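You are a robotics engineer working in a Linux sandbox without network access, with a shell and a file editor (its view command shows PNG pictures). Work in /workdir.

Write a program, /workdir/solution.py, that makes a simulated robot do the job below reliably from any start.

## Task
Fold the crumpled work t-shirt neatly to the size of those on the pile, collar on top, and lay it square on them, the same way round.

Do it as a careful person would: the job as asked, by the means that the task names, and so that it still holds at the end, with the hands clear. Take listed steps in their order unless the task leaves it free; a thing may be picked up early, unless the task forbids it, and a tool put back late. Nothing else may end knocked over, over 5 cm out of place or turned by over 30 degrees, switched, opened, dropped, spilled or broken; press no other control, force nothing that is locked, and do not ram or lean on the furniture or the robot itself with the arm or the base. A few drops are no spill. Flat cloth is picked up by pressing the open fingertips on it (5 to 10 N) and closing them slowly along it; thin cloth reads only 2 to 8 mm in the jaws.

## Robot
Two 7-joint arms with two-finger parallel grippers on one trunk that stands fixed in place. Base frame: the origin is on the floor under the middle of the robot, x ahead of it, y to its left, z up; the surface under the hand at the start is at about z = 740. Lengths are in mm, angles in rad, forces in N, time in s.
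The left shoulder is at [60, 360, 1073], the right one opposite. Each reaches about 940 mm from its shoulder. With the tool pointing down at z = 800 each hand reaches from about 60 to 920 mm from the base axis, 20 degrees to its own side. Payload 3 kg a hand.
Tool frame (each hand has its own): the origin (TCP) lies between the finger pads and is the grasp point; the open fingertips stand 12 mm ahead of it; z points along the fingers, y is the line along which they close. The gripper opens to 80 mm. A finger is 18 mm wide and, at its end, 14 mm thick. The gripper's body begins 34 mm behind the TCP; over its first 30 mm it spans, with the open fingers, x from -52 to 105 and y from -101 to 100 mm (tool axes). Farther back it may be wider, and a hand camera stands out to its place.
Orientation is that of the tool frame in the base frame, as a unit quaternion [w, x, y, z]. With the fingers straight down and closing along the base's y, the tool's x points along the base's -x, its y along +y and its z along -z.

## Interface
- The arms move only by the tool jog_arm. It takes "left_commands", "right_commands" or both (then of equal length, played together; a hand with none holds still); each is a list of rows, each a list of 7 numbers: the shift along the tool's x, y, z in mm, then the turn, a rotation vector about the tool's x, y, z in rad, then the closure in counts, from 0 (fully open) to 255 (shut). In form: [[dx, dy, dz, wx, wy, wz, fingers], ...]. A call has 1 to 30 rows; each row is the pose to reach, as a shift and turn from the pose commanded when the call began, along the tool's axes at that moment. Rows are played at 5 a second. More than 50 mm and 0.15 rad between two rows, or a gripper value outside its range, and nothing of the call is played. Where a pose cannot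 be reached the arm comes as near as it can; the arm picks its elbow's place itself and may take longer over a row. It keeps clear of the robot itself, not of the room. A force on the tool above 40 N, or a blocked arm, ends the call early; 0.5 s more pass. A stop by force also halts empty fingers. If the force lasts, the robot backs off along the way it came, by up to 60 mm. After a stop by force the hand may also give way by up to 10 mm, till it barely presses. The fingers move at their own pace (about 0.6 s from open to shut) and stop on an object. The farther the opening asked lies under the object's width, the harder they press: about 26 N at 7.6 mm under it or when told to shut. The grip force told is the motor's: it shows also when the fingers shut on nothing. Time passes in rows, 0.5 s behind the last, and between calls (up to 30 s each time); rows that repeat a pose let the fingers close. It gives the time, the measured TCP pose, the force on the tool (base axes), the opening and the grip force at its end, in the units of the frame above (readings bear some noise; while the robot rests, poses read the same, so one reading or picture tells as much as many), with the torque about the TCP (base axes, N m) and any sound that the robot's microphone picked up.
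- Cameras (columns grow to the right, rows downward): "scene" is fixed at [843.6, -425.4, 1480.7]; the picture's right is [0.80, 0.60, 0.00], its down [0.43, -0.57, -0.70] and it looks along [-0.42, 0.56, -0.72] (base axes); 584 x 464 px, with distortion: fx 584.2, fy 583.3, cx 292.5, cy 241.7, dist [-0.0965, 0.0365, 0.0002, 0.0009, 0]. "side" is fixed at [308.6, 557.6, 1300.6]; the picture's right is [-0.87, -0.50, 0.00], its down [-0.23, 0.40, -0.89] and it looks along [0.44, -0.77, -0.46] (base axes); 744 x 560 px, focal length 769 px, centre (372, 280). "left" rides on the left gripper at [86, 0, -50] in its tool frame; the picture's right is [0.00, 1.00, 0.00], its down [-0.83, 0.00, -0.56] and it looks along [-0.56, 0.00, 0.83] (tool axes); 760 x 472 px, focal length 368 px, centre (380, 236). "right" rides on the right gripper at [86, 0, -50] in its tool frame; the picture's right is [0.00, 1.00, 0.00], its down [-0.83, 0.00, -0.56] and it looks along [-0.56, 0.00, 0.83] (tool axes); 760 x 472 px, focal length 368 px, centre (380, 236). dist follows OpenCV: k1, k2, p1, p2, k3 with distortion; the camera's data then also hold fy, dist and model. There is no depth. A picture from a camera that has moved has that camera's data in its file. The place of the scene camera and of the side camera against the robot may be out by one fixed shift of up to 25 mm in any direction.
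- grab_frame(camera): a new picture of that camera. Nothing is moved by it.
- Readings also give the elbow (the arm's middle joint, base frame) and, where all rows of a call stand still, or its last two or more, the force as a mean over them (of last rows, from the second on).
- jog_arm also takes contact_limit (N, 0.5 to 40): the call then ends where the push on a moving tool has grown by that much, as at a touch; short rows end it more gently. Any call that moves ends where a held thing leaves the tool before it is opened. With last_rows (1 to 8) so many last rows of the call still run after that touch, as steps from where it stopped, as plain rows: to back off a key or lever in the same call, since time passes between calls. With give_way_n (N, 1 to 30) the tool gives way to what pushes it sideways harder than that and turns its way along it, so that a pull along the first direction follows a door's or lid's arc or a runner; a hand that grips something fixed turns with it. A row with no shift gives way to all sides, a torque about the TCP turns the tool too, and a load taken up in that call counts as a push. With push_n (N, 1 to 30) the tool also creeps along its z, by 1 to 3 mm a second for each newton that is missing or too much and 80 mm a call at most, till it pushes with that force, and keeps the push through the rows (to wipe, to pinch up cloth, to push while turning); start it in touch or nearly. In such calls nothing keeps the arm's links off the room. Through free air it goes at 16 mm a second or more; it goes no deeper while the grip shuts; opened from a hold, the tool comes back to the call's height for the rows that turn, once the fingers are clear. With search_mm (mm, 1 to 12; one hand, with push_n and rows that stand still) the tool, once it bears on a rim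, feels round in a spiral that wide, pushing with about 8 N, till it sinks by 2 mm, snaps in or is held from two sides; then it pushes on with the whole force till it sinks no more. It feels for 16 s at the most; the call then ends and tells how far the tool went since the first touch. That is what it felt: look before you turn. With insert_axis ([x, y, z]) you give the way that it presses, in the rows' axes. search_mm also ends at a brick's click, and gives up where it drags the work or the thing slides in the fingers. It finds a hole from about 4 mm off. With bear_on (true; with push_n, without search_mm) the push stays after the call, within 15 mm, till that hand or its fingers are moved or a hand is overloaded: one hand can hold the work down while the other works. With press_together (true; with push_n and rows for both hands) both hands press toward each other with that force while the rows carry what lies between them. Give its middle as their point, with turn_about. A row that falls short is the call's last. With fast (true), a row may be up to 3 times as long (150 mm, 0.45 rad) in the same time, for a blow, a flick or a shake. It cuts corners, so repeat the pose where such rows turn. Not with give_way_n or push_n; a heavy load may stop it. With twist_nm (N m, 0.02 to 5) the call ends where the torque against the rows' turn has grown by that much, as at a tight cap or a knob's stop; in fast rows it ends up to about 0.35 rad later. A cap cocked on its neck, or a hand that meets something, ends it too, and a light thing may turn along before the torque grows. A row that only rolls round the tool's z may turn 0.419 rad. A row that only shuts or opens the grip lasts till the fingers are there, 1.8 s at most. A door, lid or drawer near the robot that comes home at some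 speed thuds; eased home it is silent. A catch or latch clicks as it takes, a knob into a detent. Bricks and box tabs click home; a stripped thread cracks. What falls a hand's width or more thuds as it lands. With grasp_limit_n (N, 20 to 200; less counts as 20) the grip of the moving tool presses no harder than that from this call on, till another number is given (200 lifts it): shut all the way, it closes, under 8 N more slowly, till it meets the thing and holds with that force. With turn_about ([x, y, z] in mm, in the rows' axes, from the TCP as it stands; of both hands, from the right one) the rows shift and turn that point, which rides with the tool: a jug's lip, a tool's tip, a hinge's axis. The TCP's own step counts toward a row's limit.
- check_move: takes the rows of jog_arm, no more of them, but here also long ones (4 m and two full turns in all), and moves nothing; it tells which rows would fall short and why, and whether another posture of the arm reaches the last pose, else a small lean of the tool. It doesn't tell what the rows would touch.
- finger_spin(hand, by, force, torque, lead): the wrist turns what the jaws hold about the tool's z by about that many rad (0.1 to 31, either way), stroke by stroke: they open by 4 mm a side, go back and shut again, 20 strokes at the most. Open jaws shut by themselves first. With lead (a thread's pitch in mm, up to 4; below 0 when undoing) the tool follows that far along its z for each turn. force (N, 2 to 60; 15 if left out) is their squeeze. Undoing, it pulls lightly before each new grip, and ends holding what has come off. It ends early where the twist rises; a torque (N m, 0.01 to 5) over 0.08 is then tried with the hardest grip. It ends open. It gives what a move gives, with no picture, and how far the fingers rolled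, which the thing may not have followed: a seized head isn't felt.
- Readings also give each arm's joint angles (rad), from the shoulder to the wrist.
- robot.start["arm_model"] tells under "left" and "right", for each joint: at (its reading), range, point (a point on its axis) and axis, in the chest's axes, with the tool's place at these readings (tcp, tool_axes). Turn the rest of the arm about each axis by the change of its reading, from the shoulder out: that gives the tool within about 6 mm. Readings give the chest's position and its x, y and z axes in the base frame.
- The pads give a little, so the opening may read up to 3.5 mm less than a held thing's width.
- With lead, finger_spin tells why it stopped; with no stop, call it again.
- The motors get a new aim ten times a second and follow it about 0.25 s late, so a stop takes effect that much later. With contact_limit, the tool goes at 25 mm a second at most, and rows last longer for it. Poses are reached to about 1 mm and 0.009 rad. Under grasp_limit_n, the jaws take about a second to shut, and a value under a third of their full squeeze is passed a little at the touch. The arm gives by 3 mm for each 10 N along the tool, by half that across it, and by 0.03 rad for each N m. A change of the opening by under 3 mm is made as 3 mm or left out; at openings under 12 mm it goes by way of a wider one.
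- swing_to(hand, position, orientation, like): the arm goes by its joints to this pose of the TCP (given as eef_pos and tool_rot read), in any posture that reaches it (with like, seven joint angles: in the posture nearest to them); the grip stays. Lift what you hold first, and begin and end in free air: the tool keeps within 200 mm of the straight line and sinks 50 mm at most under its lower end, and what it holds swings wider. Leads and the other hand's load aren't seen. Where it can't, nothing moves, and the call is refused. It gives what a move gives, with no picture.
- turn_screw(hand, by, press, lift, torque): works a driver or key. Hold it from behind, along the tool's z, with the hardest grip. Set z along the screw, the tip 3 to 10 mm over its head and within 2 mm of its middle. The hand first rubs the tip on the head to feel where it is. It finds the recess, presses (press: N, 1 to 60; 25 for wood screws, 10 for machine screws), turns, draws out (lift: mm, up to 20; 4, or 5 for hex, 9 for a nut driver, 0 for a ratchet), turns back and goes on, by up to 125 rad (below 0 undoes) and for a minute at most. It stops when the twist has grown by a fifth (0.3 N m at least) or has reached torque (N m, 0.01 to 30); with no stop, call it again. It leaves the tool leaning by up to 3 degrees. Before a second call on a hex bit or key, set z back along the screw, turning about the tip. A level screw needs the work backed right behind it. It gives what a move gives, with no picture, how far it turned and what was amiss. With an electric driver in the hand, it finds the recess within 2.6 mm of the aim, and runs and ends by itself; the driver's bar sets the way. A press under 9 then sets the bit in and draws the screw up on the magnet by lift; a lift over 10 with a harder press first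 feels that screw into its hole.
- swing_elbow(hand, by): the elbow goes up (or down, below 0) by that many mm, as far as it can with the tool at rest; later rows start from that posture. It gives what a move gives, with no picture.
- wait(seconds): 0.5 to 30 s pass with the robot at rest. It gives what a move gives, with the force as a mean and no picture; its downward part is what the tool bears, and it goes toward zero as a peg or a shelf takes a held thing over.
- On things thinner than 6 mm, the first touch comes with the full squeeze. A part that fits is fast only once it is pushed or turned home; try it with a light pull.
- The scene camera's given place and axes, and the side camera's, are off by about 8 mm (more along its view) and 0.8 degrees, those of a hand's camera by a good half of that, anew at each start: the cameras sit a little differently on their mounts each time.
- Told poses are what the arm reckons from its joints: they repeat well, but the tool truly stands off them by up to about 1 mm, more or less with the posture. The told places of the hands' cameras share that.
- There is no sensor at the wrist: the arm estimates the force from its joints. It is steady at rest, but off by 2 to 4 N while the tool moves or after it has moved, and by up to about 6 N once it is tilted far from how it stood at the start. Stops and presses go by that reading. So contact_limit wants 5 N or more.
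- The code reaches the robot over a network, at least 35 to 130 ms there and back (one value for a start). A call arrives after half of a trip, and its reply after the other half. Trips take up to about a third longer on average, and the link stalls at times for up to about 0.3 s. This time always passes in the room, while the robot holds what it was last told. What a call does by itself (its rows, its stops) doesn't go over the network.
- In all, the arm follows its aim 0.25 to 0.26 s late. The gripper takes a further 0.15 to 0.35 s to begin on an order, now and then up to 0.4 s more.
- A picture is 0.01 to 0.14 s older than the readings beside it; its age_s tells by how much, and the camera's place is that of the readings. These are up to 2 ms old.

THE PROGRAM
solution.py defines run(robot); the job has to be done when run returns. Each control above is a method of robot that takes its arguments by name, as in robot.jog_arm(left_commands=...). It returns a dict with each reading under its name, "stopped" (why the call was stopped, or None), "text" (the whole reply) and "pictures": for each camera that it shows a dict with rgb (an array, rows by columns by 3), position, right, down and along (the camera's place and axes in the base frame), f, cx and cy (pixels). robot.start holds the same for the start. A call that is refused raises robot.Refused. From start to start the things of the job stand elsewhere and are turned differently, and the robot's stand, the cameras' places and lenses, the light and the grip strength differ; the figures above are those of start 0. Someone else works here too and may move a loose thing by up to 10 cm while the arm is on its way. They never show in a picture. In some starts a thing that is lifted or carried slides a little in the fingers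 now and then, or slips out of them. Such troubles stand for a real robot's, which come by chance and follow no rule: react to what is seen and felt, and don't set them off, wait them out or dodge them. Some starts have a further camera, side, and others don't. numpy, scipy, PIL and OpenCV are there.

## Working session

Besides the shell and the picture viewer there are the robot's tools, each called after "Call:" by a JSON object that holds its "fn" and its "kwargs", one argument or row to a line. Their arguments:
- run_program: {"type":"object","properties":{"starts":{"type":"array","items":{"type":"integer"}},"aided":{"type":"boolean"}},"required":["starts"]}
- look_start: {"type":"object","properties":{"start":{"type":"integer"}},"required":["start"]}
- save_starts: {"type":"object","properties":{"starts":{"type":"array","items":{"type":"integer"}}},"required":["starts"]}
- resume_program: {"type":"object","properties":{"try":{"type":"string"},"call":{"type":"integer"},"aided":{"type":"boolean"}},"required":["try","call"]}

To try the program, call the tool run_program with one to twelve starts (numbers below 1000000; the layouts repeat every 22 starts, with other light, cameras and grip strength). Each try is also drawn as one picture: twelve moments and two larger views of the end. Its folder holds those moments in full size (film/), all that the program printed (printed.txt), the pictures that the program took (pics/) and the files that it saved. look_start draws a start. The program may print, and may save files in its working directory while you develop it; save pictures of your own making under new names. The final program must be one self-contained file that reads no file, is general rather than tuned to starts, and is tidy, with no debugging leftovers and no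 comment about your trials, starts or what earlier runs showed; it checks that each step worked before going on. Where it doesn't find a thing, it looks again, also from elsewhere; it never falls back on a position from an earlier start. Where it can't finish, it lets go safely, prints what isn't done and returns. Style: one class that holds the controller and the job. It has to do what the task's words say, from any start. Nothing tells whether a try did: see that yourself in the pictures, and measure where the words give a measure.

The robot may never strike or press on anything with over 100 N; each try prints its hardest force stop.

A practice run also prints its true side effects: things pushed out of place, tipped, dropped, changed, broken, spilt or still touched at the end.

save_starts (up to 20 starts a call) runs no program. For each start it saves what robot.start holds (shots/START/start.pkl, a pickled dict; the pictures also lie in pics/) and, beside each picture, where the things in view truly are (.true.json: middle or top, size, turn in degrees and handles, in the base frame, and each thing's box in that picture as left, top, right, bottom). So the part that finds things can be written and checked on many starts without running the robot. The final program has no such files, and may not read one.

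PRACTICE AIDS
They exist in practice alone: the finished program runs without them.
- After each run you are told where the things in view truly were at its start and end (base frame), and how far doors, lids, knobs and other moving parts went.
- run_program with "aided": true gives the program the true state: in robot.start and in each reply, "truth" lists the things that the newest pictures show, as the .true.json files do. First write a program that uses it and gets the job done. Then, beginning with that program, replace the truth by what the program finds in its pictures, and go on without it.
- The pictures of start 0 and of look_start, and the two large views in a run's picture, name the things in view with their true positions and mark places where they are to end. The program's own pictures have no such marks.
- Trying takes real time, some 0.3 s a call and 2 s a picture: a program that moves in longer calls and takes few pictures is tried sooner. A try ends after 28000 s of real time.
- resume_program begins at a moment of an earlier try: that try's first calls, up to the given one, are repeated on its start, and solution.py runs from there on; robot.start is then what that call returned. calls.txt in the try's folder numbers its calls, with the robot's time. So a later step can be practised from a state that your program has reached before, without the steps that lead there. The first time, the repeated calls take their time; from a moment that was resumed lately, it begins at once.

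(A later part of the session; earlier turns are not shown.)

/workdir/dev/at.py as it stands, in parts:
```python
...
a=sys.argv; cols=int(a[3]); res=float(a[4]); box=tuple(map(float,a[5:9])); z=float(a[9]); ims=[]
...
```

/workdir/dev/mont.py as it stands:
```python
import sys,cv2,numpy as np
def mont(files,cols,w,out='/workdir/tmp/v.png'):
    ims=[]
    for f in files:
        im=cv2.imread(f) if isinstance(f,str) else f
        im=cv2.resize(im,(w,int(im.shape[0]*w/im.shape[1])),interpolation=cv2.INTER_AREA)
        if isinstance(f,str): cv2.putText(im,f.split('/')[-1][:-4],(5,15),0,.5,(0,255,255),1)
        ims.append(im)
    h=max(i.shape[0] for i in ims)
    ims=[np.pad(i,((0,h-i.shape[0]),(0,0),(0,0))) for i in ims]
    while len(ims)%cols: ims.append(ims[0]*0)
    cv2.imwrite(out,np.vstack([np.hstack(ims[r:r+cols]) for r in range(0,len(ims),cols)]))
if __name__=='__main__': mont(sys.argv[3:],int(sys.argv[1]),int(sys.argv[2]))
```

View /workdir/tmp/v.png

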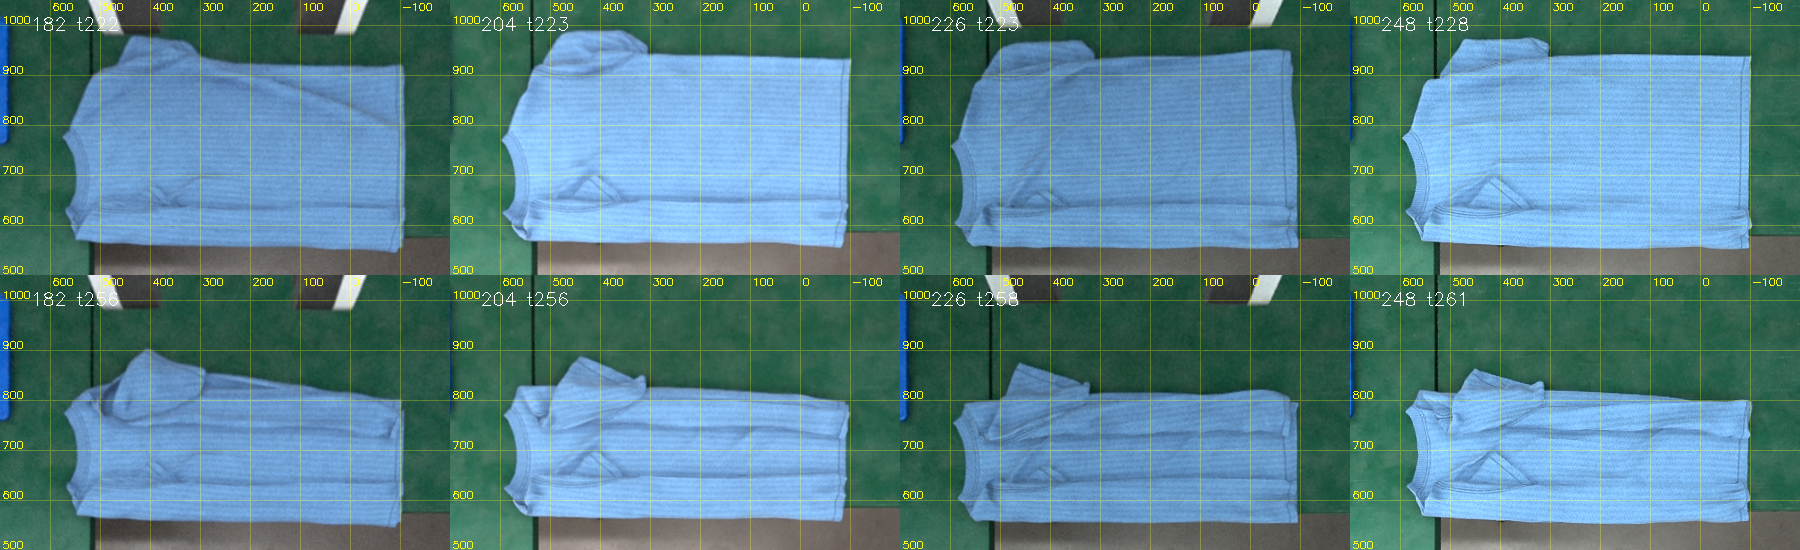

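```bash
cd /workdir; python3 dev/at.py 078 'shoulder*' 6 2.5 350 1050 -300 700 745 105,99,95,106; cp tmp/v.png tmp/a.png;  python3 dev/at.py 078 'marks*' 6 2.5 350 1050 -300 700 745 105,99; python3 -c "
import cv2,numpy as np
cv2.imwrite('tmp/v.png',np.vstack([cv2.imread('tmp/a.png'),cv2.imread('tmp/v.png')]))"; grep -E '^[0-9]+ (marks|pull 6[0-2]|pull 5)' runs/078_start{99,105}/log.txt | cut -c10-100
```

```text
12
6
start99/log.txt:262 pull 584 0.45
start99/log.txt:264 pull 605 0.85
start99/log.txt:266 pull 623 0.65
start99/log.txt:284 marks [557 490] [756 418] [736 -100] area 201588
start99/log.txt:418 pull 585 -0.1
start99/log.txt:421 pull 605 0.05
start99/log.txt:423 pull 623 0.8
start99/log.txt:441 marks [531 520] [738 480] [784 -139] area 237412
start99/log.txt:468 pull 594 0.4
start99/log.txt:471 pull 606 0.35
start99/log.txt:472 pull 618 2.3
start99/log.txt:491 marks [565 537] [770 485] [822 -129] area 266304
start99/log.txt:518 pull 593 1.65
start99/log.txt:520 pull 606 2.8
start99/log.txt:540 marks [587 514] [788 454] [790 -177] area 257480
start105/log.txt:301 pull 583 -0.15
start105/log.txt:304 pull 603 0
start105/log.txt:306 pull 623 1.2
start105/log.txt:324 marks None [768 356] [516 -159] area 157200
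start105/log.txt:560 pull 584 0.3
start105/log.txt:562 pull 604 0.2
start105/log.txt:565 pull 623 0.9
start105/log.txt:583 marks [588 488] [786 414] [842 -107] area 241816
```

View /workdir/tmp/v.png

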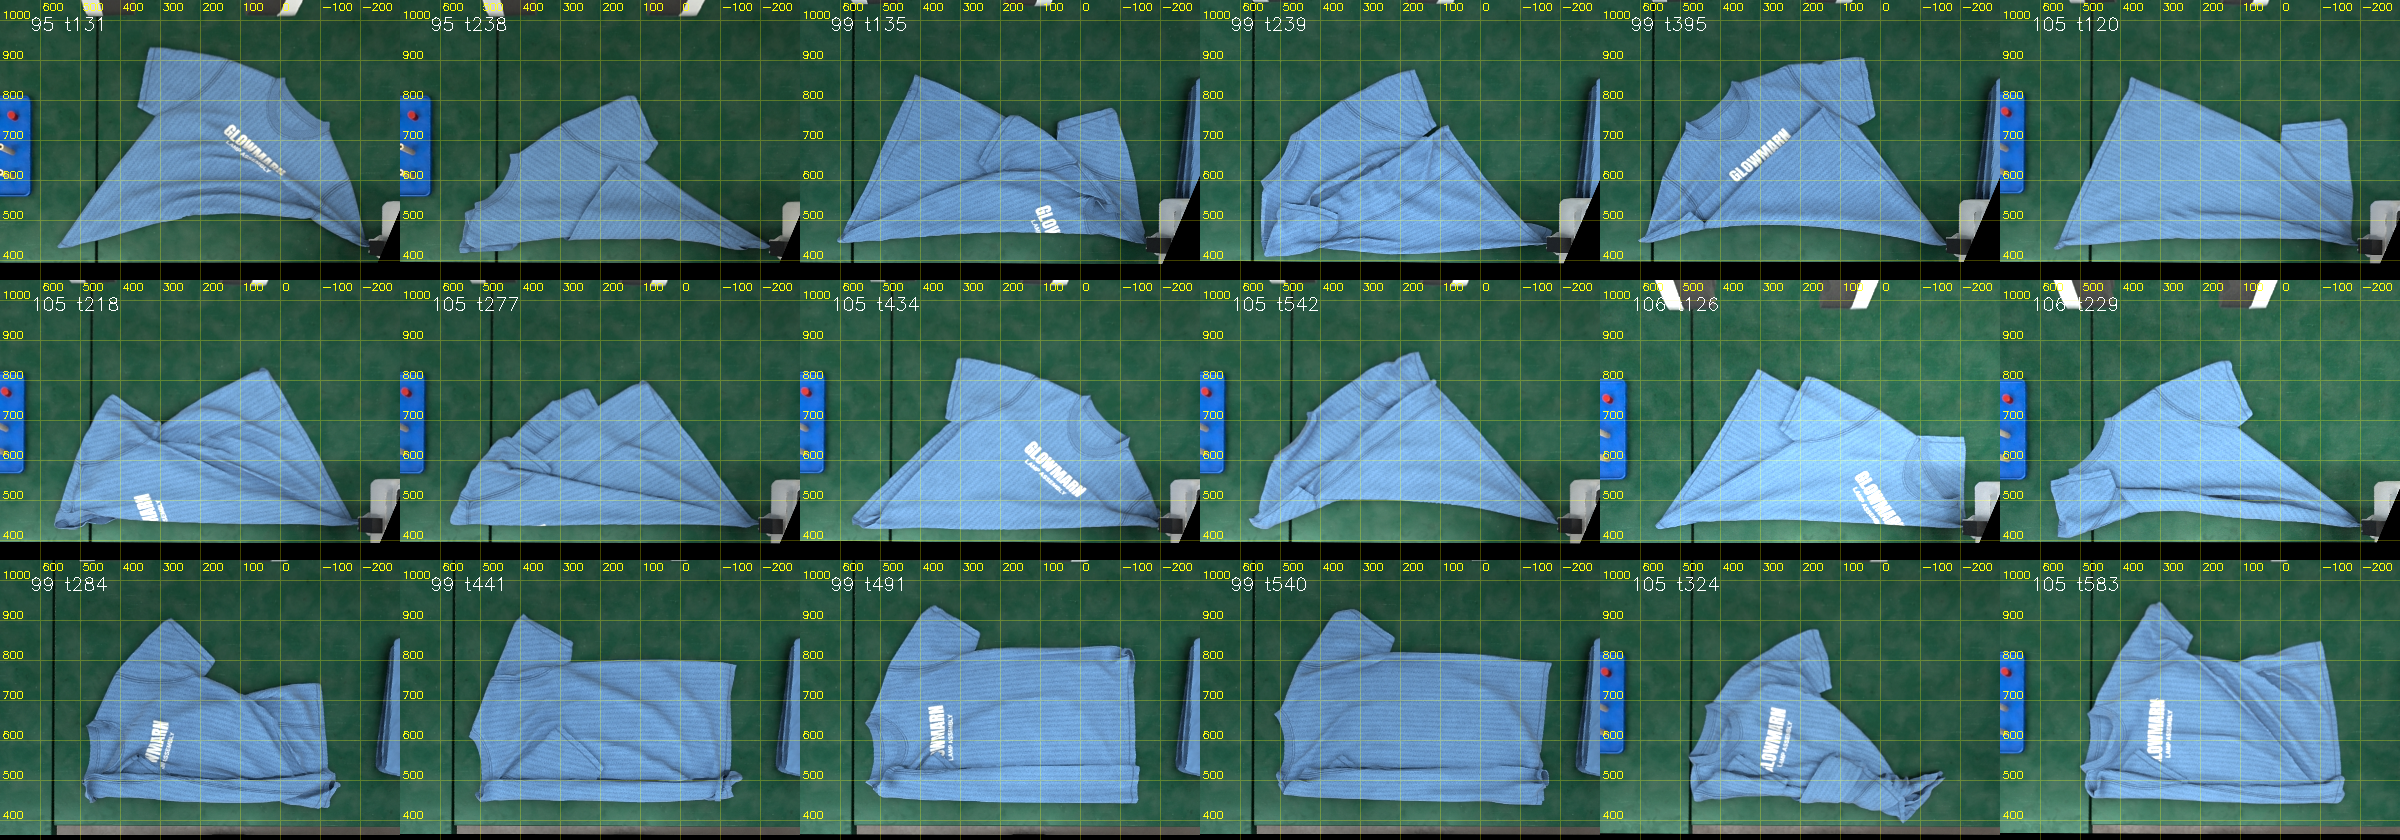

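```bash
cd /workdir; wc -l dev/main.py; sed -n 1,360p dev/main.py
```

```text
1015 dev/main.py
"""Fold a crumpled t-shirt and lay it on the pile, with two arms and their hand cameras.

The shirt is untangled by hanging it from one hand after the other, laid face down across the
bench, folded at both sides and at the hem, and turned over onto the pile. Only one arm reaches
the pile, so the pile is slid between the arms for that step and slid back afterwards.

Lengths are in mm and angles in degrees, in the base frame. A hand's pose is its point, its yaw
and its lean: the angle of the fingers from straight down, as a vector that points their way.
"""
import itertools

import cv2
import numpy as np
from scipy import ndimage
from scipy.spatial.transform import Rotation

LEFT, RIGHT = 'left', 'right'
HANDS = (LEFT, RIGHT)
OTHER = {LEFT: RIGHT, RIGHT: LEFT}
SIDE = {LEFT: 1, RIGHT: -1}
OPEN, SHUT = 0, 255
UPRIGHT = (0., 0.)
DOWN = np.diag([-1., 1., -1.])

# Arm geometry.
SHOULDER = {LEFT: np.array([60., 360., 1073.]), RIGHT: np.array([60., -360., 1073.])}
TOOL_LENGTH, WRIST_OFFSET, ARM_LENGTH, FINGERTIP = 210., 88., 706., 12.
CAMERA = np.array([86., 0., -50.])
GRIP_SPAN = 160.

# Heights of the bench and of the top of the pile.
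BENCH, PILE_TOP = 740., 779.

# Plan view of the bench: its corner, the size of a cell and the number of cells.
MAP_CORNER, CELL, MAP_SHAPE = np.array([250., -950.]), 2., (450, 850)

# The flat shirt: its length, its neck opening, and distances from its middle line.
SHIRT_LENGTH, NECK_WIDTH, NECK_DEPTH = 660., 150., 20.
SIDE_SEAM, SIDE_LENGTH = 235., 618.

# A shirt on the pile: its size, and its middle as seen from the middle of its print.
PILE_LENGTH, PILE_WIDTH, PRINT_TO_MIDDLE = 372., 286., np.array([13., 2.])

# The folds are made a little tighter than that, since they relax when the shirt is lifted.
HALF_WIDTH, FOLDED_LENGTH = PILE_WIDTH / 2 - 8, PILE_LENGTH - 22

# No fresh attempt is begun after this many seconds.
PATIENCE = 1500.


class ShirtFolder:
    """The controller and the job. A step that does not work raises RuntimeError."""

    def __init__(self, robot):
        self.robot = robot
        self.state = robot.start
        self.grip = {h: round(SHUT * (1 - min(self.width(h), 80) / 80)) for h in HANDS}
        self.bias = {h: np.zeros(2) for h in HANDS}     # how far out each camera sees the bench
        self.edge = None        # x of the bench's front edge
        self.near = None        # x planned for the shirt's near fold
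        self.hem = None         # y planned for the shirt's hem
        self.pile = None        # the pile's middle and yaw, as last seen
        self.home = None        # where the pile belongs, while it is elsewhere
        self.loaded = False     # whether the shirt lies on the pile
        self.mark = PRINT_TO_MIDDLE, 0.     # the pile's middle and yaw from the print on top of it
        self.mishaps = 0

    def note(self, *words):
        pass

    # ---------------------------------------------------------------- geometry

    @staticmethod
    def unit(angle):
        return np.array([np.cos(np.radians(angle)), np.sin(np.radians(angle))])

    @staticmethod
    def heading(vector):
        return np.degrees(np.arctan2(vector[1], vector[0]))

    def across(self, points):
        """The heading, or its opposite, in which some points spread least."""
        return self.heading(np.linalg.eigh(np.cov(points.T))[1][:, 0])

    @staticmethod
    def tool(yaw, lean):
        tilt = Rotation.from_rotvec(np.radians([lean[1], -lean[0], 0]))
        return (tilt * Rotation.from_euler('z', yaw, degrees=True)).as_matrix() @ DOWN

    @staticmethod
    def fingers(lean):
        """The way the fingers point."""
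        tilt = np.radians(np.linalg.norm(lean))
        return np.append(np.radians(lean) * np.sinc(tilt / np.pi), -np.cos(tilt))

    def overreach(self, hand, point, lean):
        """By how much the arm is too short for a pose."""
        axis = self.fingers(lean)
        arm = point - TOOL_LENGTH * axis - SHOULDER[hand]
        along = arm @ axis
        return np.hypot(along, np.linalg.norm(arm - along * axis) - WRIST_OFFSET) - ARM_LENGTH

    def reaches(self, hand, point, lean):
        return self.overreach(hand, point, lean) <= 0

    def reaching_lean(self, hand, point, lean):
        """The lean, bent away from the shoulder as far as the reach to a point needs."""
        if self.reaches(hand, point, lean):
            return np.array(lean, float)
        leans = np.linspace(lean, 80 * self.unit(self.heading(point - SHOULDER[hand])), 81)
        return min(leans, key=lambda bent: max(self.overreach(hand, point, bent), 0))

    def pinch_attitude(self, hand, spot, yaws, least_tilt=5.):
        """A yaw and a lean with which both fingertips reach a spot on the bench, or None."""
        for yaw in yaws:
            camera_down = self.unit(yaw) @ (spot - SHOULDER[hand][:2]) > 0
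            for tilt in np.arange(least_tilt, 21 if camera_down else 36, 2.5):
                lean = tilt * self.unit(yaw if camera_down else yaw + 180)
                if self.reaches(hand, np.append(spot, BENCH) - FINGERTIP * self.fingers(lean), lean):
                    return yaw, lean
        return None

    # ---------------------------------------------------------------- motion

    def position(self, hand):
        return np.array(self.state[hand + '_eef_pos'], float)

    def rotation(self, hand):
        w, x, y, z = self.state[hand + '_tool_rot']
        return Rotation.from_quat([x, y, z, w]).as_matrix()

    def attitude(self, hand):
        """The measured yaw, within the wrist's range, and the lean."""
        rotation = self.rotation(hand)
        lean = np.degrees(np.arccos(np.clip(-rotation[2, 2], -1, 1))) * self.unit(self.heading(rotation[:, 2]))
        yaw = self.heading((DOWN @ self.tool(0, lean).T @ rotation @ DOWN)[:, 0])
        lowest = -180 - SIDE[hand] * 60
        return (yaw - lowest) % 360 + lowest, lean

    def width(self, hand):
        return self.state[hand + '_grip_width']

    def holds(self, hand):
        return self.grip[hand] == SHUT and self.width(hand) > 1.3

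    def jog(self, **arguments):
        try:
            self.state = self.robot.jog_arm(**arguments)
        except self.robot.Refused as refusal:
            raise RuntimeError(f'a move was refused: {refusal}') from refusal
        if self.state['stopped']:
            raise RuntimeError(f"a move was stopped: {self.state['stopped']}")

    def rows(self, paths, step):
        """For each hand, the points and rotations of the rows that lead through its waypoints."""
        now = {h: np.hstack([self.position(h), *self.attitude(h)]) for h in paths}
        rows = [{h: (self.position(h), self.rotation(h)) for h in paths}]

        def add(start, goal, low, high, depth=0):
            row = {}
            for hand in paths:
                pose = start[hand] + high * (goal[hand] - start[hand])
                row[hand] = pose[:3], self.tool(pose[3], self.reaching_lean(hand, pose[:3], pose[4:]))
            turn = max(Rotation.from_matrix(rows[-1][h][1].T @ row[h][1]).magnitude() for h in paths)
            if turn > .14 and depth < 6:
                add(start, goal, low, (low + high) / 2, depth + 1)
                add(start, goal, (low + high) / 2, high, depth + 1)
            else:
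                rows.append(row)

        for waypoints in zip(*paths.values()):
            goal = {h: np.hstack([old if new is None else new
                                  for old, new in zip(np.split(now[h], [3, 4]), (*waypoint, None, None))])
                    for h, waypoint in zip(paths, waypoints)}
            count = max(np.ceil(max(np.linalg.norm((goal[h] - now[h])[:3]) / step,
                                    np.linalg.norm((goal[h] - now[h])[3:]) / 7.5, 1)) for h in paths)
            for k in np.arange(count):
                add(now, goal, k / count, (k + 1) / count)
            now = goal
        return rows[1:]

    def move(self, step=45., options=(), **paths):
        """Take the hands together through waypoints (point, yaw, lean); what is left out is kept."""
        rows = self.rows(paths, step)
        for first in range(0, len(rows), 30):
            part, commands = rows[first:first + 30], dict(options)
            for hand in paths:
                start, turned = self.position(hand), self.rotation(hand)
                commands[hand + '_commands'] = [
                    [*(turned.T @ (row[hand][0] - start)).tolist(),
                     *Rotation.from_matrix(turned.T @ row[hand][1]).as_rotvec().tolist(), self.grip[hand]]
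                    for row in part]
            self.jog(**commands)
            for hand in paths:
                if np.linalg.norm(self.position(hand) - part[-1][hand][0]) > 25:
                    raise RuntimeError(f'the {hand} hand did not reach {part[-1][hand][0].round()}')

    def shift(self, hand, *offset):
        return self.position(hand) + offset

    def set_grips(self, hands, closures, **options):
        self.grip.update({h: int(closures[-1]) for h in hands})
        self.jog(**{h + '_commands': [[0, 0, 0, 0, 0, 0, int(c)] for c in closures] for h in hands}, **options)

    def swing(self, hand, point, yaw, lean=UPRIGHT):
        """Bring an empty hand through free air to a pose, in an easy posture."""
        point = np.array(point, float)
        lean = self.reaching_lean(hand, point, lean)
        bearing = np.radians(self.heading(point - SHOULDER[hand]))
        x, y, z, w = Rotation.from_matrix(self.tool(yaw, lean)).as_quat().tolist()
        posture = [-SIDE[hand] * bearing, .5, 0, 2, 0, .9, -SIDE[hand] * (bearing - np.radians(yaw))]
        try:
            self.state = self.robot.swing_to(hand=hand, position=point.tolist(), orientation=[w, x, y, z],
                                             like=[float(q) for q in posture])
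        except self.robot.Refused:
            self.note('swing refused', hand, point, yaw, lean)
            self.move(**{hand: [(point, yaw, lean)]})
        if self.state['stopped']:
            raise RuntimeError(f"a swing was stopped: {self.state['stopped']}")

    def park(self, hand):
        place = np.array([400., SIDE[hand] * 540., 1150.])
        if np.linalg.norm(self.position(hand) - place) > 20 and not self.holds(hand):
            self.swing(hand, place, -SIDE[hand] * 45)

    def press(self, hands, closures):
        """Work the fingers while their tips press on the cloth. A fingertip that rubs on the bare
        bench can stop the call, which is then taken up again."""
        for _ in range(3):
            try:
                return self.set_grips(hands, closures, push_n=7)
            except RuntimeError:
                closures = closures[-1:] * 2
        self.set_grips(hands, closures)

    def pinch(self, targets, opening=40., height=BENCH + 2, catches=(2., 1.9, 1.6)):
        """Pinch up cloth. For each hand, targets has a spot, the way further into the cloth from
        there, and the choice of attitudes. A spot out of reach is moved towards the robot, and a
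        hand that catches too little tries again further in. Returns the spots that were pinched."""
        hands, spots = list(targets), {}
        for attempt, enough in enumerate(catches):
            closure, paths = round(SHUT * (1 - (opening + 8 * attempt) / 80)), {}
            for hand in hands:
                spot, inward, *choice = targets[hand]
                spots[hand] = spot + 7 * attempt * np.asarray(inward) / np.linalg.norm(inward)
                while (attitude := self.pinch_attitude(hand, spots[hand], *choice)) is None:
                    spots[hand] -= [3, 0]
                    if spots[hand][0] < spot[0] - 90:
                        raise RuntimeError(f'the {hand} hand cannot reach the cloth at {spot.round()}')
                point = np.append(spots[hand], height) - FINGERTIP * self.fingers(attitude[1])
                paths[hand] = [(point + [0, 0, rise], *attitude) for rise in (120, 70, 35, 15, 6)]
                self.grip[hand] = closure
            for hand in hands if attempt == 0 else ():
                self.swing(hand, *paths[hand][0])
            self.move(**{h: paths[h][2 if attempt else 1:] for h in hands})
            self.press(hands, [closure] * 4)
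            self.press(hands, [(closure + SHUT) // 2, SHUT, SHUT])
            hands = [h for h in hands if self.width(h) < enough]
            if not hands:
                return spots
            self.note('missed', hands)
            self.grip.update({h: closure for h in hands})
            self.move(**{h: [(self.shift(h, 0, 0, rise),) for rise in (2, 3, 4, 5, 30)] for h in hands})
        raise RuntimeError(f'the {hands[0]} hand did not catch the cloth')

    def carry(self, step=45., **paths):
        self.move(step, **paths)
        for hand in paths:
            if not self.holds(hand):
                raise RuntimeError(f'the cloth slipped from the {hand} hand')

    def let_go(self, *hands):
        """Open a little, so as not to spread the cloth, and rise clear of it."""
        self.set_grips(hands, [145] * 3)
        self.move(**{h: [(self.shift(h, 0, 0, 90),)] for h in hands})

    def tension(self):
        self.set_grips(HANDS, [SHUT] * 3)
        return (self.state['right_ft_force'][1] - self.state['left_ft_force'][1]) / 2

    def stretch(self, most, step):
        """Widen the slack cloth between the hands until it just pulls; returns the span."""
        slack = self.tension()
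        while (span := self.position(LEFT)[1] - self.position(RIGHT)[1]) < most - 4:
            self.carry(12, left=[(self.shift(LEFT, 0, min(step, most - span), 0),)])
            pull = self.tension() - slack
            self.note('pull', span + min(step, most - span), pull)
            if pull > 2.3:
                break
        return self.position(LEFT)[1] - self.position(RIGHT)[1]

    def shake(self, *hands):
        """Shake out what is tucked into the hanging shirt."""
        self.move(90, {'fast': True}, **{h: [(self.shift(h, 0, 0, drop),) for drop in (-80, -80, 0, 0) * 3] for h in hands})

    @staticmethod
    def arc(start, end, rise, yaw, lean, tilt, count=6):
        """Waypoints of a low arc that folds cloth over towards the robot."""
        angles = np.pi * np.arange(1, count + 1) / count
        return [(np.append(start + t * (end - start), BENCH + 24 + rise * np.sin(angle)), yaw,
                 (1 - t) * lean + t * np.array([tilt, 0.]))
                for angle, t in zip(angles, (1 - np.cos(angles)) / 2)]

    # ---------------------------------------------------------------- vision

    def picture(self, hand):
        picture = self.robot.grab_frame(camera=hand)['pictures'][hand]
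        error = np.append(self.bias[hand] @ self.axes(self.attitude(hand)[0]), 0)
        return {**picture, 'position': picture['position'] - error}

    def calibrate(self, hand, spot, height):
        """Look straight down on a garment twice from one place, with the hand turned half round
        in between. The camera's error turns with the hand, and so moves the garment."""
        self.park(OTHER[hand])
        column, views = int((spot[1] - MAP_CORNER[1]) / CELL), []
        for yaw in (SIDE[hand] * 90, -SIDE[hand] * 90):
            lean = -28 * self.unit(yaw)
            self.swing(hand, [min(spot[0], 600), spot[1], 1320] - self.tool(yaw, lean) @ CAMERA, yaw, lean)
            views.append(self.classify(self.picture(hand), height)[0][:, column - 100:column + 100].astype(np.float32))
        misfit = cv2.matchTemplate(views[0], views[1][16:-16, 16:-16], cv2.TM_SQDIFF)
        shift = CELL * (np.array(np.unravel_index(misfit.argmin(), misfit.shape)) - 16)
        if misfit.min() < .1 * views[1].sum() and np.abs(shift).max() < 16 * CELL:
            self.bias[hand] = self.axes(SIDE[hand] * 90) @ shift / 2
        self.note('bias', hand, self.bias[hand], misfit.min() / views[1].sum())

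    def look(self, hand, x, y, z=1330.):
        """A picture of the bench from above, with the other hand out of the way."""
        self.park(OTHER[hand])
        self.swing(hand, [x, y, z], 0, (-12., 0.))
        return self.picture(hand)

    @staticmethod
    def cells():
        return MAP_CORNER + CELL * np.stack(np.indices(MAP_SHAPE), -1)

    def classify(self, picture, height):
        """Plan views at a height of where a picture shows cloth, the bench, and white print."""
        rays = np.dstack([self.cells(), np.full(MAP_SHAPE, height)]) - np.asarray(picture['position'])
        depth = np.maximum(rays @ picture['along'], 1.)
        column = picture['f'] * (rays @ picture['right']) / depth + picture['cx'] - .5
        row = picture['f'] * (rays @ picture['down']) / depth + picture['cy'] - .5
        smooth = cv2.GaussianBlur(np.asarray(picture['rgb'], np.float32), (0, 0), .8)
        rgb = cv2.remap(smooth, column.astype(np.float32), row.astype(np.float32), cv2.INTER_LINEAR)
        light = rgb.sum(2) + 1
        red, green, blue = np.moveaxis(rgb, 2, 0) / light
        bench = (green - blue > .03) & (red < .28) & (light > 25)
        if bench.sum() < 2000:
            raise RuntimeError('the bench is not in view')
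        bluish = (blue - green > .1 - np.median((green - blue)[bench])) & (blue - red > .08) & (light > 60)
        plastic = ndimage.binary_opening(bluish & (red < .15) & (blue - green > .18), iterations=2)
        cloth = bluish & ~ndimage.binary_dilation(plastic, iterations=12)
        cloth = ndimage.binary_opening(ndimage.binary_closing(cloth))
        filled = ndimage.binary_fill_holes(cloth)
        white = filled & ~cloth & (light > (np.median(light[cloth]) if cloth.any() else 0))
        return filled, bench, white

    @staticmethod
    def area(mask):
        return mask.sum() * CELL ** 2
```

```bash
cd /workdir; sed -n 360,720p dev/main.py
```

```text
    @staticmethod
    def parts(mask):
        """The connected parts of a plan view that could be a garment, the largest first."""
        labels, count = ndimage.label(mask)
        areas = np.bincount(labels.ravel(), minlength=count + 1)[1:] * CELL ** 2
        return [labels == k + 1 for k in np.argsort(-areas) if areas[k] > 8000]

    @staticmethod
    def outline(mask):
        contours, _ = cv2.findContours(mask.astype(np.uint8), cv2.RETR_EXTERNAL, cv2.CHAIN_APPROX_NONE)
        points = MAP_CORNER + CELL * max(contours, key=len)[:, 0, ::-1]
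        return ndimage.gaussian_filter1d(points, 1.2, axis=0, mode='wrap')

    @staticmethod
    def farthest(points, direction):
        if not len(points):
            raise RuntimeError('the shirt has not the shape that was expected')
        return points[np.argmax(points @ np.asarray(direction, float))]

    def inside(self, mask, point, radius):
        """The middle of the cloth that lies within a radius of a point on its outline."""
        cells = self.cells()[mask]
        return cells[np.linalg.norm(cells - point, axis=1) < radius].mean(0)

    def extent(self, mask, axis, at, half=12.):
        """Where a plan view begins and ends along an axis, in a band at a place on the other axis."""
        first, last = np.round((np.array([at - half, at + half]) - MAP_CORNER[1 - axis]) / CELL).astype(int)
        band = np.moveaxis(mask, axis, 0)[:, first:last + 1]
        band = band[:, band.any(0)]
        if not band.size:
            raise RuntimeError('the shirt has not the shape that was expected')
        ends = np.median(np.argmax(band, 0)), len(band) - 1 - np.median(np.argmax(band[::-1], 0))
        return MAP_CORNER[axis] + CELL * np.array(ends)

    def neck(self, mask, facing, within, worst):
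        """The two collar tips, the farther first, of a neck opening that faces about a heading.
        None if no hollow of the outline fits better than the worst score."""
        points = self.outline(mask)
        hull = np.sort(cv2.convexHull(points.astype(np.float32), returnPoints=False)[:, 0])
        best = worst, None
        for first, last in zip(hull, np.append(hull[1:], hull[0] + len(points))):
            pocket = points[np.arange(first, last + 1) % len(points)]
            chord = np.linalg.norm(pocket[-1] - pocket[0])
            if chord < 100:
                continue
            along = (pocket[-1] - pocket[0]) / chord
            outward = np.array([along[1], -along[0]])
            outward *= np.sign(outward @ (pocket[0] - points.mean(0)))
            share = (pocket - pocket[0]) @ along / chord
            misfit = (pocket[0] - pocket) @ outward - 4 * NECK_DEPTH * share * (1 - share)
            score = abs(chord - NECK_WIDTH) / 12 + np.sqrt(np.mean(misfit ** 2)) / 1.8
            if score < best[0] and outward @ self.unit(facing) > self.unit(within)[0]:
                best = score, sorted(pocket[[0, -1]], key=lambda tip: -tip[0])
        self.note('neck', best)
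        return best[1]

    def along_outline(self, points, start, distance, heading):
        """The point of an outline at a distance from a start, most nearly along a heading."""
        return self.farthest(points[np.abs(np.linalg.norm(points - start, axis=1) - distance) < 2.5], self.unit(heading))

    def bearings(self, points, start, distances):
        """The headings from a start to the far side of an outline, at some distances."""
        return [self.heading(self.along_outline(points, start, distance, 0) - start) for distance in distances]

    def rectangle(self, mask, along=0.):
        """Centre, yaw, length and width of a folded garment that lies about along a heading."""
        points = self.outline(mask)

        def box(yaw):
            axes = self.axes(yaw)
            local = points @ axes.T
            low, high = local.min(0), local.max(0)
            gap = np.minimum(local - low, high - local).min(1)
            return np.minimum(gap, 25).mean(), (low + high) / 2 @ axes, yaw, *(high - low)

        return min((box(yaw) for yaw in along + np.arange(-40, 40.1, .5)), key=lambda fit: fit[0])[1:]

    def axes(self, yaw):
        return np.array([self.unit(yaw), self.unit(yaw + 90)])

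    def footprint(self, margin):
        local = np.abs((self.cells() - self.pile[0]) @ self.axes(self.pile[1]).T)
        return (local < np.array([PILE_LENGTH, PILE_WIDTH]) / 2 + margin).all(2)

    def see_print(self, picture):
        """The middle and the yaw of the print on top of the pile, if the picture shows it. Where
        the shirt touches the pile and hides its outline, the print is sought near its last place."""
        cloth, _, white = self.classify(picture, PILE_TOP + 22 * self.loaded)
        centres = []
        for part in self.parts(cloth):
            centre, _, length, width = self.rectangle(part)
            if -80 < length - PILE_LENGTH < 90 and -60 < width - PILE_WIDTH < 90 and self.area(part) > .75 * length * width:
                centres.append(centre)
        white = self.cells()[white]
        for centre in sorted(centres, key=lambda centre: centre[1]) + ([self.pile[0]] if self.pile else []):
            cells = white[np.linalg.norm(white - centre, axis=1) < 150]
            if len(cells) * CELL ** 2 > 1500:
                cells = white[np.linalg.norm(white - cells.mean(0), axis=1) < 140]
                return cells.mean(0), (self.across(cells) + 90) % 180 - 90
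        return None

    def find_print(self):
        """Look for the pile where it was last seen, then along the bench. Returns the picture and
        the middle and the yaw of the print on top."""
        places = [(560., -450.), (540., -150.), (600., -650.)]
        if self.pile is not None:
            places.insert(0, (np.clip(self.pile[0][0] - 90, 500, 700), min(self.pile[0][1], -50)))
        for x, y in places:
            picture = self.look(RIGHT, x, y, 1270.)
            pose = self.see_print(picture)
            if pose is not None:
                return picture, *pose
        raise RuntimeError('the pile was not found')

    def find_pile(self):
        picture, middle, yaw = self.find_print()
        self.pile = middle + self.mark[0] @ self.axes(yaw), yaw + self.mark[1]
        self.note('pile', self.pile)
        return picture

    def see_shirt(self, picture, height=BENCH + 5):
        """Plan views of the shirt and of its print, or None."""
        cloth, _, white = self.classify(picture, height)
        pile = self.footprint(25)
        parts = [part for part in self.parts(cloth) if (part & pile).sum() < .6 * part.sum()]
        parts = self.parts(parts[0] & ~pile) if parts else []
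        return (parts[0], white & parts[0]) if parts else None

    def find_shirt(self, height=BENCH + 5):
        """Look down on the shirt, from elsewhere too if it does not show."""
        for hand, x, y in ((LEFT, 560., 240.), (RIGHT, 540., -100.), (LEFT, 480., 450.)):
            seen = self.see_shirt(self.look(hand, x, y), height)
            if seen is not None:
                return seen
        raise RuntimeError('the shirt was not found')

    def find_edge(self):
        """Find the bench's front edge, and choose how near to it the shirt is folded."""
        y = self.pile[0][1] + 150
        cloth, bench, _ = self.classify(self.look(RIGHT, 510., y, 1270.), BENCH)
        self.edge = self.extent(ndimage.binary_opening(cloth | bench, iterations=4), 0, y, 150)[0]
        self.near = float(np.clip(self.edge - 10, 440, 558))

    def choose_place(self):
        """Choose where the hem is to lie: clear of the pile, and within the left hand's reach."""
        centre, yaw = self.pile
        pile_side = centre[1] + (PILE_WIDTH + PILE_LENGTH * abs(self.unit(yaw)[1])) / 2
        left_limit = SHOULDER[LEFT][1] - np.sqrt(870 ** 2 - (self.near + 230 - SHOULDER[LEFT][0]) ** 2)
        self.hem = max(-200., pile_side + 70, left_limit)
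        self.note('edge', self.edge, 'near', self.near, 'hem', self.hem)

    # ---------------------------------------------------------------- untangling

    def take_heap(self, end):
        """Take the shirt in the left hand at one end, which is 1 for the left and -1 for the right."""
        shirt, _ = self.find_shirt(BENCH + 12)
        points = self.outline(shirt)
        points = points[(points[:, 0] > self.edge + 15) & (np.linalg.norm(points - SHOULDER[LEFT][:2], axis=1) < 830)]
        tip = self.farthest(points, [0, end])
        spot = self.inside(shirt, tip, 50)
        self.note('heap', end, spot)
        self.pinch({LEFT: (spot, spot - tip, [-90, -180, -45])}, 50., BENCH + 6)

    def hang_and_trail(self, hand, x, end_y, height):
        """Let the shirt hang from a hand and trail it over the bench, its lowest point last."""
        side, start = SIDE[hand], self.position(hand)
        yaw, top = -side * 90, np.array([x, end_y - side * 430, 1540])
        while not self.reaches(hand, top, self.reaching_lean(hand, top, (60, -side * 25))):
            top += [0, side * 10, -2]
        self.carry(**{hand: [([*start[:2], max(start[2], BENCH + 220)], yaw),
                             ([x, (start[1] + top[1]) / 2, 1300], yaw, (40, 0)), (top, yaw, (60, -side * 25))]})
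        if self.mishaps:
            self.shake(hand)
        self.set_grips([hand], [SHUT] * 3)
        self.carry(35, **{hand: [([x, end_y - side * 130, height + 90], yaw, (45, 0)),
                                 ([x, end_y, height], yaw, (30, 0))]})

    def find_tail(self, hand, x, held_y):
        """The tip of the shirt that trails on the bench towards this hand's side, and a spot just
        inside it. None if the shirt does not come down to the bench."""
        side = SIDE[hand]
        for distance in (375, 495):
            self.swing(hand, [x - 20, held_y + side * distance, 1020], -side * 90, (0, side * 20))
            seen = self.see_shirt(self.picture(hand))
            if seen is None:
                return None
            tip = self.farthest(self.outline(seen[0]), [0, side])
            self.note('tail', hand, tip)
            if side * (tip[1] - held_y) < distance + 170:
                return (tip, self.inside(seen[0], tip, 27)) if side * (tip[1] - held_y) > 90 else None
        return None

    def take_lowest(self, hand):
        """Take the lowest point of the shirt as it hangs from the other hand."""
        holder, x = OTHER[hand], max(580., self.edge + 90)
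        y = 400. if holder == LEFT else self.hem - 40
        for height in (1250., 1040.):
            self.park(hand)
            self.hang_and_trail(holder, x, y, height)
            tail = self.find_tail(hand, x, y)
            if tail is not None:
                tip, spot = tail
                return self.pinch({hand: (spot, spot - tip, -SIDE[hand] * np.array([90, 65, 40]))}, 36.)
        raise RuntimeError('the lowest point of the shirt was not found')

    def lay_diagonal(self):
        """Stretch the shirt between the hands and lay it out; the right hand keeps its corner."""
        self.carry(left=[(self.shift(LEFT, 0, 0, 150),), ([640, self.hem + 610, 1280], -90, (30, 0))],
                   right=[(self.shift(RIGHT, 0, 0, 150 * (self.position(RIGHT)[2] < 900)),),
                          ([640, self.hem, 1280], 90, (30, 0))])
        y = {RIGHT: self.hem, LEFT: self.hem + self.stretch(755, 30)}
        near = float(np.clip(self.edge - 60, 440, 500))
        for step, *points in ((45, (900, 1270, 60)), (35, (910, 1200, 55), (near + 70, 830, 0), (near, 775, 0))):
            self.carry(step, **{h: [([x, y[h], z], None, (tilt, 0)) for x, z, tilt in points] for h in HANDS})
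        self.let_go(LEFT)

    def edge_target(self, points, start, distances, heading, turns):
        """A pinch of the left hand across the shirt's far edge, at the first of some distances
        from a start that is within reach. Returns that distance and the target."""
        for distance in distances:
            point = self.along_outline(points, start, distance, heading)
            normal = (self.across(points[np.linalg.norm(points - point, axis=1) < 30]) + 45) % 180 - 45
            target = point - 15 * self.unit(normal), -self.unit(normal), normal - np.array(turns)
            if self.pinch_attitude(LEFT, target[0], target[2]):
                break
        self.note('edge target', distance, target)
        return distance, target

    def take_side(self):
        """Laid out by a hem corner and the opposite sleeve, the shirt has a shoulder at its far
        edge, a side's length from that corner. Take it, and lay the shirt out by that side."""
        self.swing(LEFT, [560, self.hem + 480, 1280], 0, (-10, 0))
        shirt, _ = self.see_shirt(self.picture(LEFT)) or self.find_shirt()
        points, corner = self.outline(shirt), self.position(RIGHT)[:2]
        distance, target = self.edge_target(points, corner, (630, 640, 650), 0, (90, 75, 60, 45, 30))
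        inner, outer = self.bearings(points, corner, (570, 622))
        shoulder_shows = inner + 2 < outer < 73 and 0 < self.heading(-target[1]) < 55
        straight_left = np.ptp(self.bearings(points, self.farthest(points, [-1, 1]), (130, 220, 310, 400))) < 9
        self.note('shoulder', inner, outer, self.heading(-target[1]), straight_left)
        if self.neck(shirt, -40, 50, 3.5) is not None or (straight_left and not shoulder_shows):
            self.let_go(RIGHT)
            self.take_heap(-1)
            raise RuntimeError('the shirt lies with its hem to the left')
        if not shoulder_shows:
            raise RuntimeError('the shoulder does not show on the spread shirt')
        self.pinch({LEFT: target})

        # The other hem corner may lie across the held side. It slides off while that hangs steep.
        steep = np.array([640., self.hem + 310, 1310.])
        self.carry(left=[(self.shift(LEFT, -10, 0, 100),), (steep, 0, (30, 0)),
                         *[(steep + [0, 0, drop],) for drop in (-40, 0) * 3]],
                   right=[(self.shift(RIGHT, 10, 10, 10),), *[([570, self.hem + 60, 800],)] * 7])
        self.lift_by_side(565)
        self.lay_by_side(self.stretch(SIDE_LENGTH + 5, 20), {LEFT: 180 - 2 * (distance - 630), RIGHT: SIDE_SEAM - 4}, False)

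    def spread(self, end):
        """From a heap, or from whichever hand still holds the shirt, to the shirt lying flat."""
        if not self.holds(RIGHT):
            if not self.holds(LEFT):
                self.take_heap(end)
                self.carry(left=[(self.shift(LEFT, 0, 0, 60),)])
                self.find_pile()
                self.choose_place()
            self.take_lowest(RIGHT)
            self.carry(right=[(self.shift(RIGHT, 0, 0, 120),)])
        self.set_grips([LEFT], [OPEN] * 3)
        self.take_lowest(LEFT)
        self.lay_diagonal()
        self.take_side()

    # ---------------------------------------------------------------- folding

    def lift_by_side(self, span):
        """Hang the shirt from a shoulder in the left hand and a hem corner in the right."""
        y = {RIGHT: self.hem + 18, LEFT: self.hem + 18 + span}
        self.carry(**{h: [([640, y[h], 1370 + 15 * (h == RIGHT)], None, (30, 0))] for h in HANDS})

    def lay_by_side(self, span, held, final):
        """Draw the hanging shirt flat towards the robot, and fold the held side back onto it. For
        each hand, held says how far from the shirt's middle line it holds. Unless this fold is to
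        be the final one, it may be wider, so that the far side stays within easy reach."""
        middle = self.near + (HALF_WIDTH if final else np.clip(600 - self.near, 80, HALF_WIDTH))
        y = {RIGHT: self.hem + 18, LEFT: self.hem + 18 + span}
        turn = {h: middle - held[h] + 38 for h in HANDS}
        self.carry(35, **{h: [([x, y[h], z + 15 * (h == RIGHT)], None, (tilt, 0))
                              for x, z, tilt in ((880, 1370, 65), (940, 1290, 70))] for h in HANDS})
        self.carry(35, **{h: [([min(940, middle + 300), y[h], 1190], None, (50, 0)),
                              ([turn[h] + 150, y[h], 860], None, UPRIGHT),
                              ([turn[h], y[h], BENCH + 35],)] for h in HANDS})
        back = {h: max(2 * (self.near + 14 + 9 * SIDE[h] - turn[h]), 40) for h in HANDS}
        self.carry(20, **{h: [([turn[h] + share * back[h], y[h], BENCH + 33 + rise * back[h]], None, (tilt, 0))
                              for share, rise, tilt in ((.1, .23, 0), (.47, .36, 0), (.85, .19, -15), (1, 0, -15))]
                          for h in HANDS})
        self.let_go(*HANDS)

    def landmarks(self, shirt, white):
        """The middle of the neck, or None, and the shoulder and the hem corner on the far side. The
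        shoulder is found from the collar, or else from the print, or else from the sleeve."""
        points, tips, neck = self.outline(shirt), self.neck(shirt, 90, 30, 4.), None
        hem = self.farthest(points, [1, -1.2])
        if tips is not None:
            neck = tips[0] + NECK_WIDTH / 2 * self.unit(self.heading(tips[1] - tips[0]))
            shoulder = self.along_outline(points, tips[0], 138, 20)
        elif len(white):
            x = np.percentile(white[:, 0], 98) + 96
            shoulder = np.array([x, self.extent(shirt, 1, x, 3)[1]])
        else:
            sleeve = self.farthest(points[points[:, 1] > hem[1] + 400], [1, .1])
            shoulder = self.along_outline(points, sleeve, 200, 120)
        self.note('marks', neck, shoulder, hem, 'area', self.area(shirt))
        if not (530 < np.linalg.norm(hem - shoulder) < 690 and abs(hem[0] - shoulder[0]) < 170 and self.area(shirt) > 14e4):
            raise RuntimeError('the shirt does not lie flat')
        return neck, shoulder, hem

    def lies_ready(self, shirt, neck, hem):
        """Whether the shirt lies smooth and straight, with its near side folded to the right width."""
        near, far = np.transpose([self.extent(shirt, 0, neck[1] - v) for v in (100, 220, 340, 460, 580)]) - neck[0]
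        self.note('flat', near, far, hem - neck)
        return (abs(near[:3].min() + HALF_WIDTH - 3) < 21 and np.ptp(near[:3]) < 22 and near[3:].min() > near[:3].min() - 16
                and np.abs(far[2:] - SIDE_SEAM - 17).max() < 36 and abs(neck[1] - hem[1] - SHIRT_LENGTH - 15) < 45)

    def turn_face_down(self):
        """Turn the shirt over by its far side until it lies ready, with the print underneath."""
        face_up = True
        for turns in range(6):
            shirt, white = self.find_shirt()
            white = self.cells()[white & (self.cells()[..., 0] > self.near + 70)]
            shows = len(white) * CELL ** 2 > 200
            neck, shoulder, hem = self.landmarks(shirt, white if shows else ())
            face_up = shows or not face_up
            self.note('white', len(white) * 4, face_up)
            if turns and not face_up and neck is not None and self.lies_ready(shirt, neck, hem):
                return shirt, neck, shoulder, hem
            if turns == 5:
                break
            spots = self.pinch({LEFT: (shoulder + [-6, -15], [-.4, -1], [0, -180]),
                                RIGHT: (hem + [-14, 16], [-.4, 1], [0, 180, 198])})
            self.carry(**{h: [(self.shift(h, -10, 0, 100),), ([620, spots[h][1], 1150], None, (20, 0))] for h in HANDS})
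            self.lift_by_side(min(np.linalg.norm(spots[LEFT] - spots[RIGHT]), 580))
            if turns:
                self.shake(*HANDS)
            held = {LEFT: 201 - (shoulder - spots[LEFT])[0], RIGHT: SIDE_SEAM + 10 - (hem - spots[RIGHT])[0]}
            self.lay_by_side(self.stretch(SIDE_LENGTH, 13), held, face_up)
        raise RuntimeError('the shirt does not come to lie smooth and face down')

    def fold_far_side(self, shirt, neck, shoulder, hem):
        """Fold the far side in by its sleeve and its hem corner, so that the strip has its width
        and the neck is in its middle."""
        near = self.extent(shirt, 0, neck[1] - 220, 100)[0]
        fold = neck[0] + HALF_WIDTH + .7 * (HALF_WIDTH - (neck[0] - near))
        _, sleeve = self.edge_target(self.outline(shirt), shoulder, (110, 95, 80, 65, 50), 20, (260, 245, 232))
        spots, paths = self.pinch({LEFT: sleeve, RIGHT: (hem + [-14, 16], [-.4, 1], [180, 198], -10)}), {}
        for hand, middle, pull in ((LEFT, fold + 8, 4), (RIGHT, fold - 12, 0)):
            start = spots[hand] + [0, pull]
            end = np.array([min(2 * middle - start[0], start[0] - 60), start[1]])
            paths[hand] = [(np.append(start, BENCH + 22),),
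                           *self.arc(start, end, (start[0] - end[0]) / 4, *self.attitude(hand), 45)]
        self.note('far fold', near, fold, spots, [path[-1][0] for path in paths.values()])
        self.carry(20, **paths)
        self.let_go(*HANDS)
```

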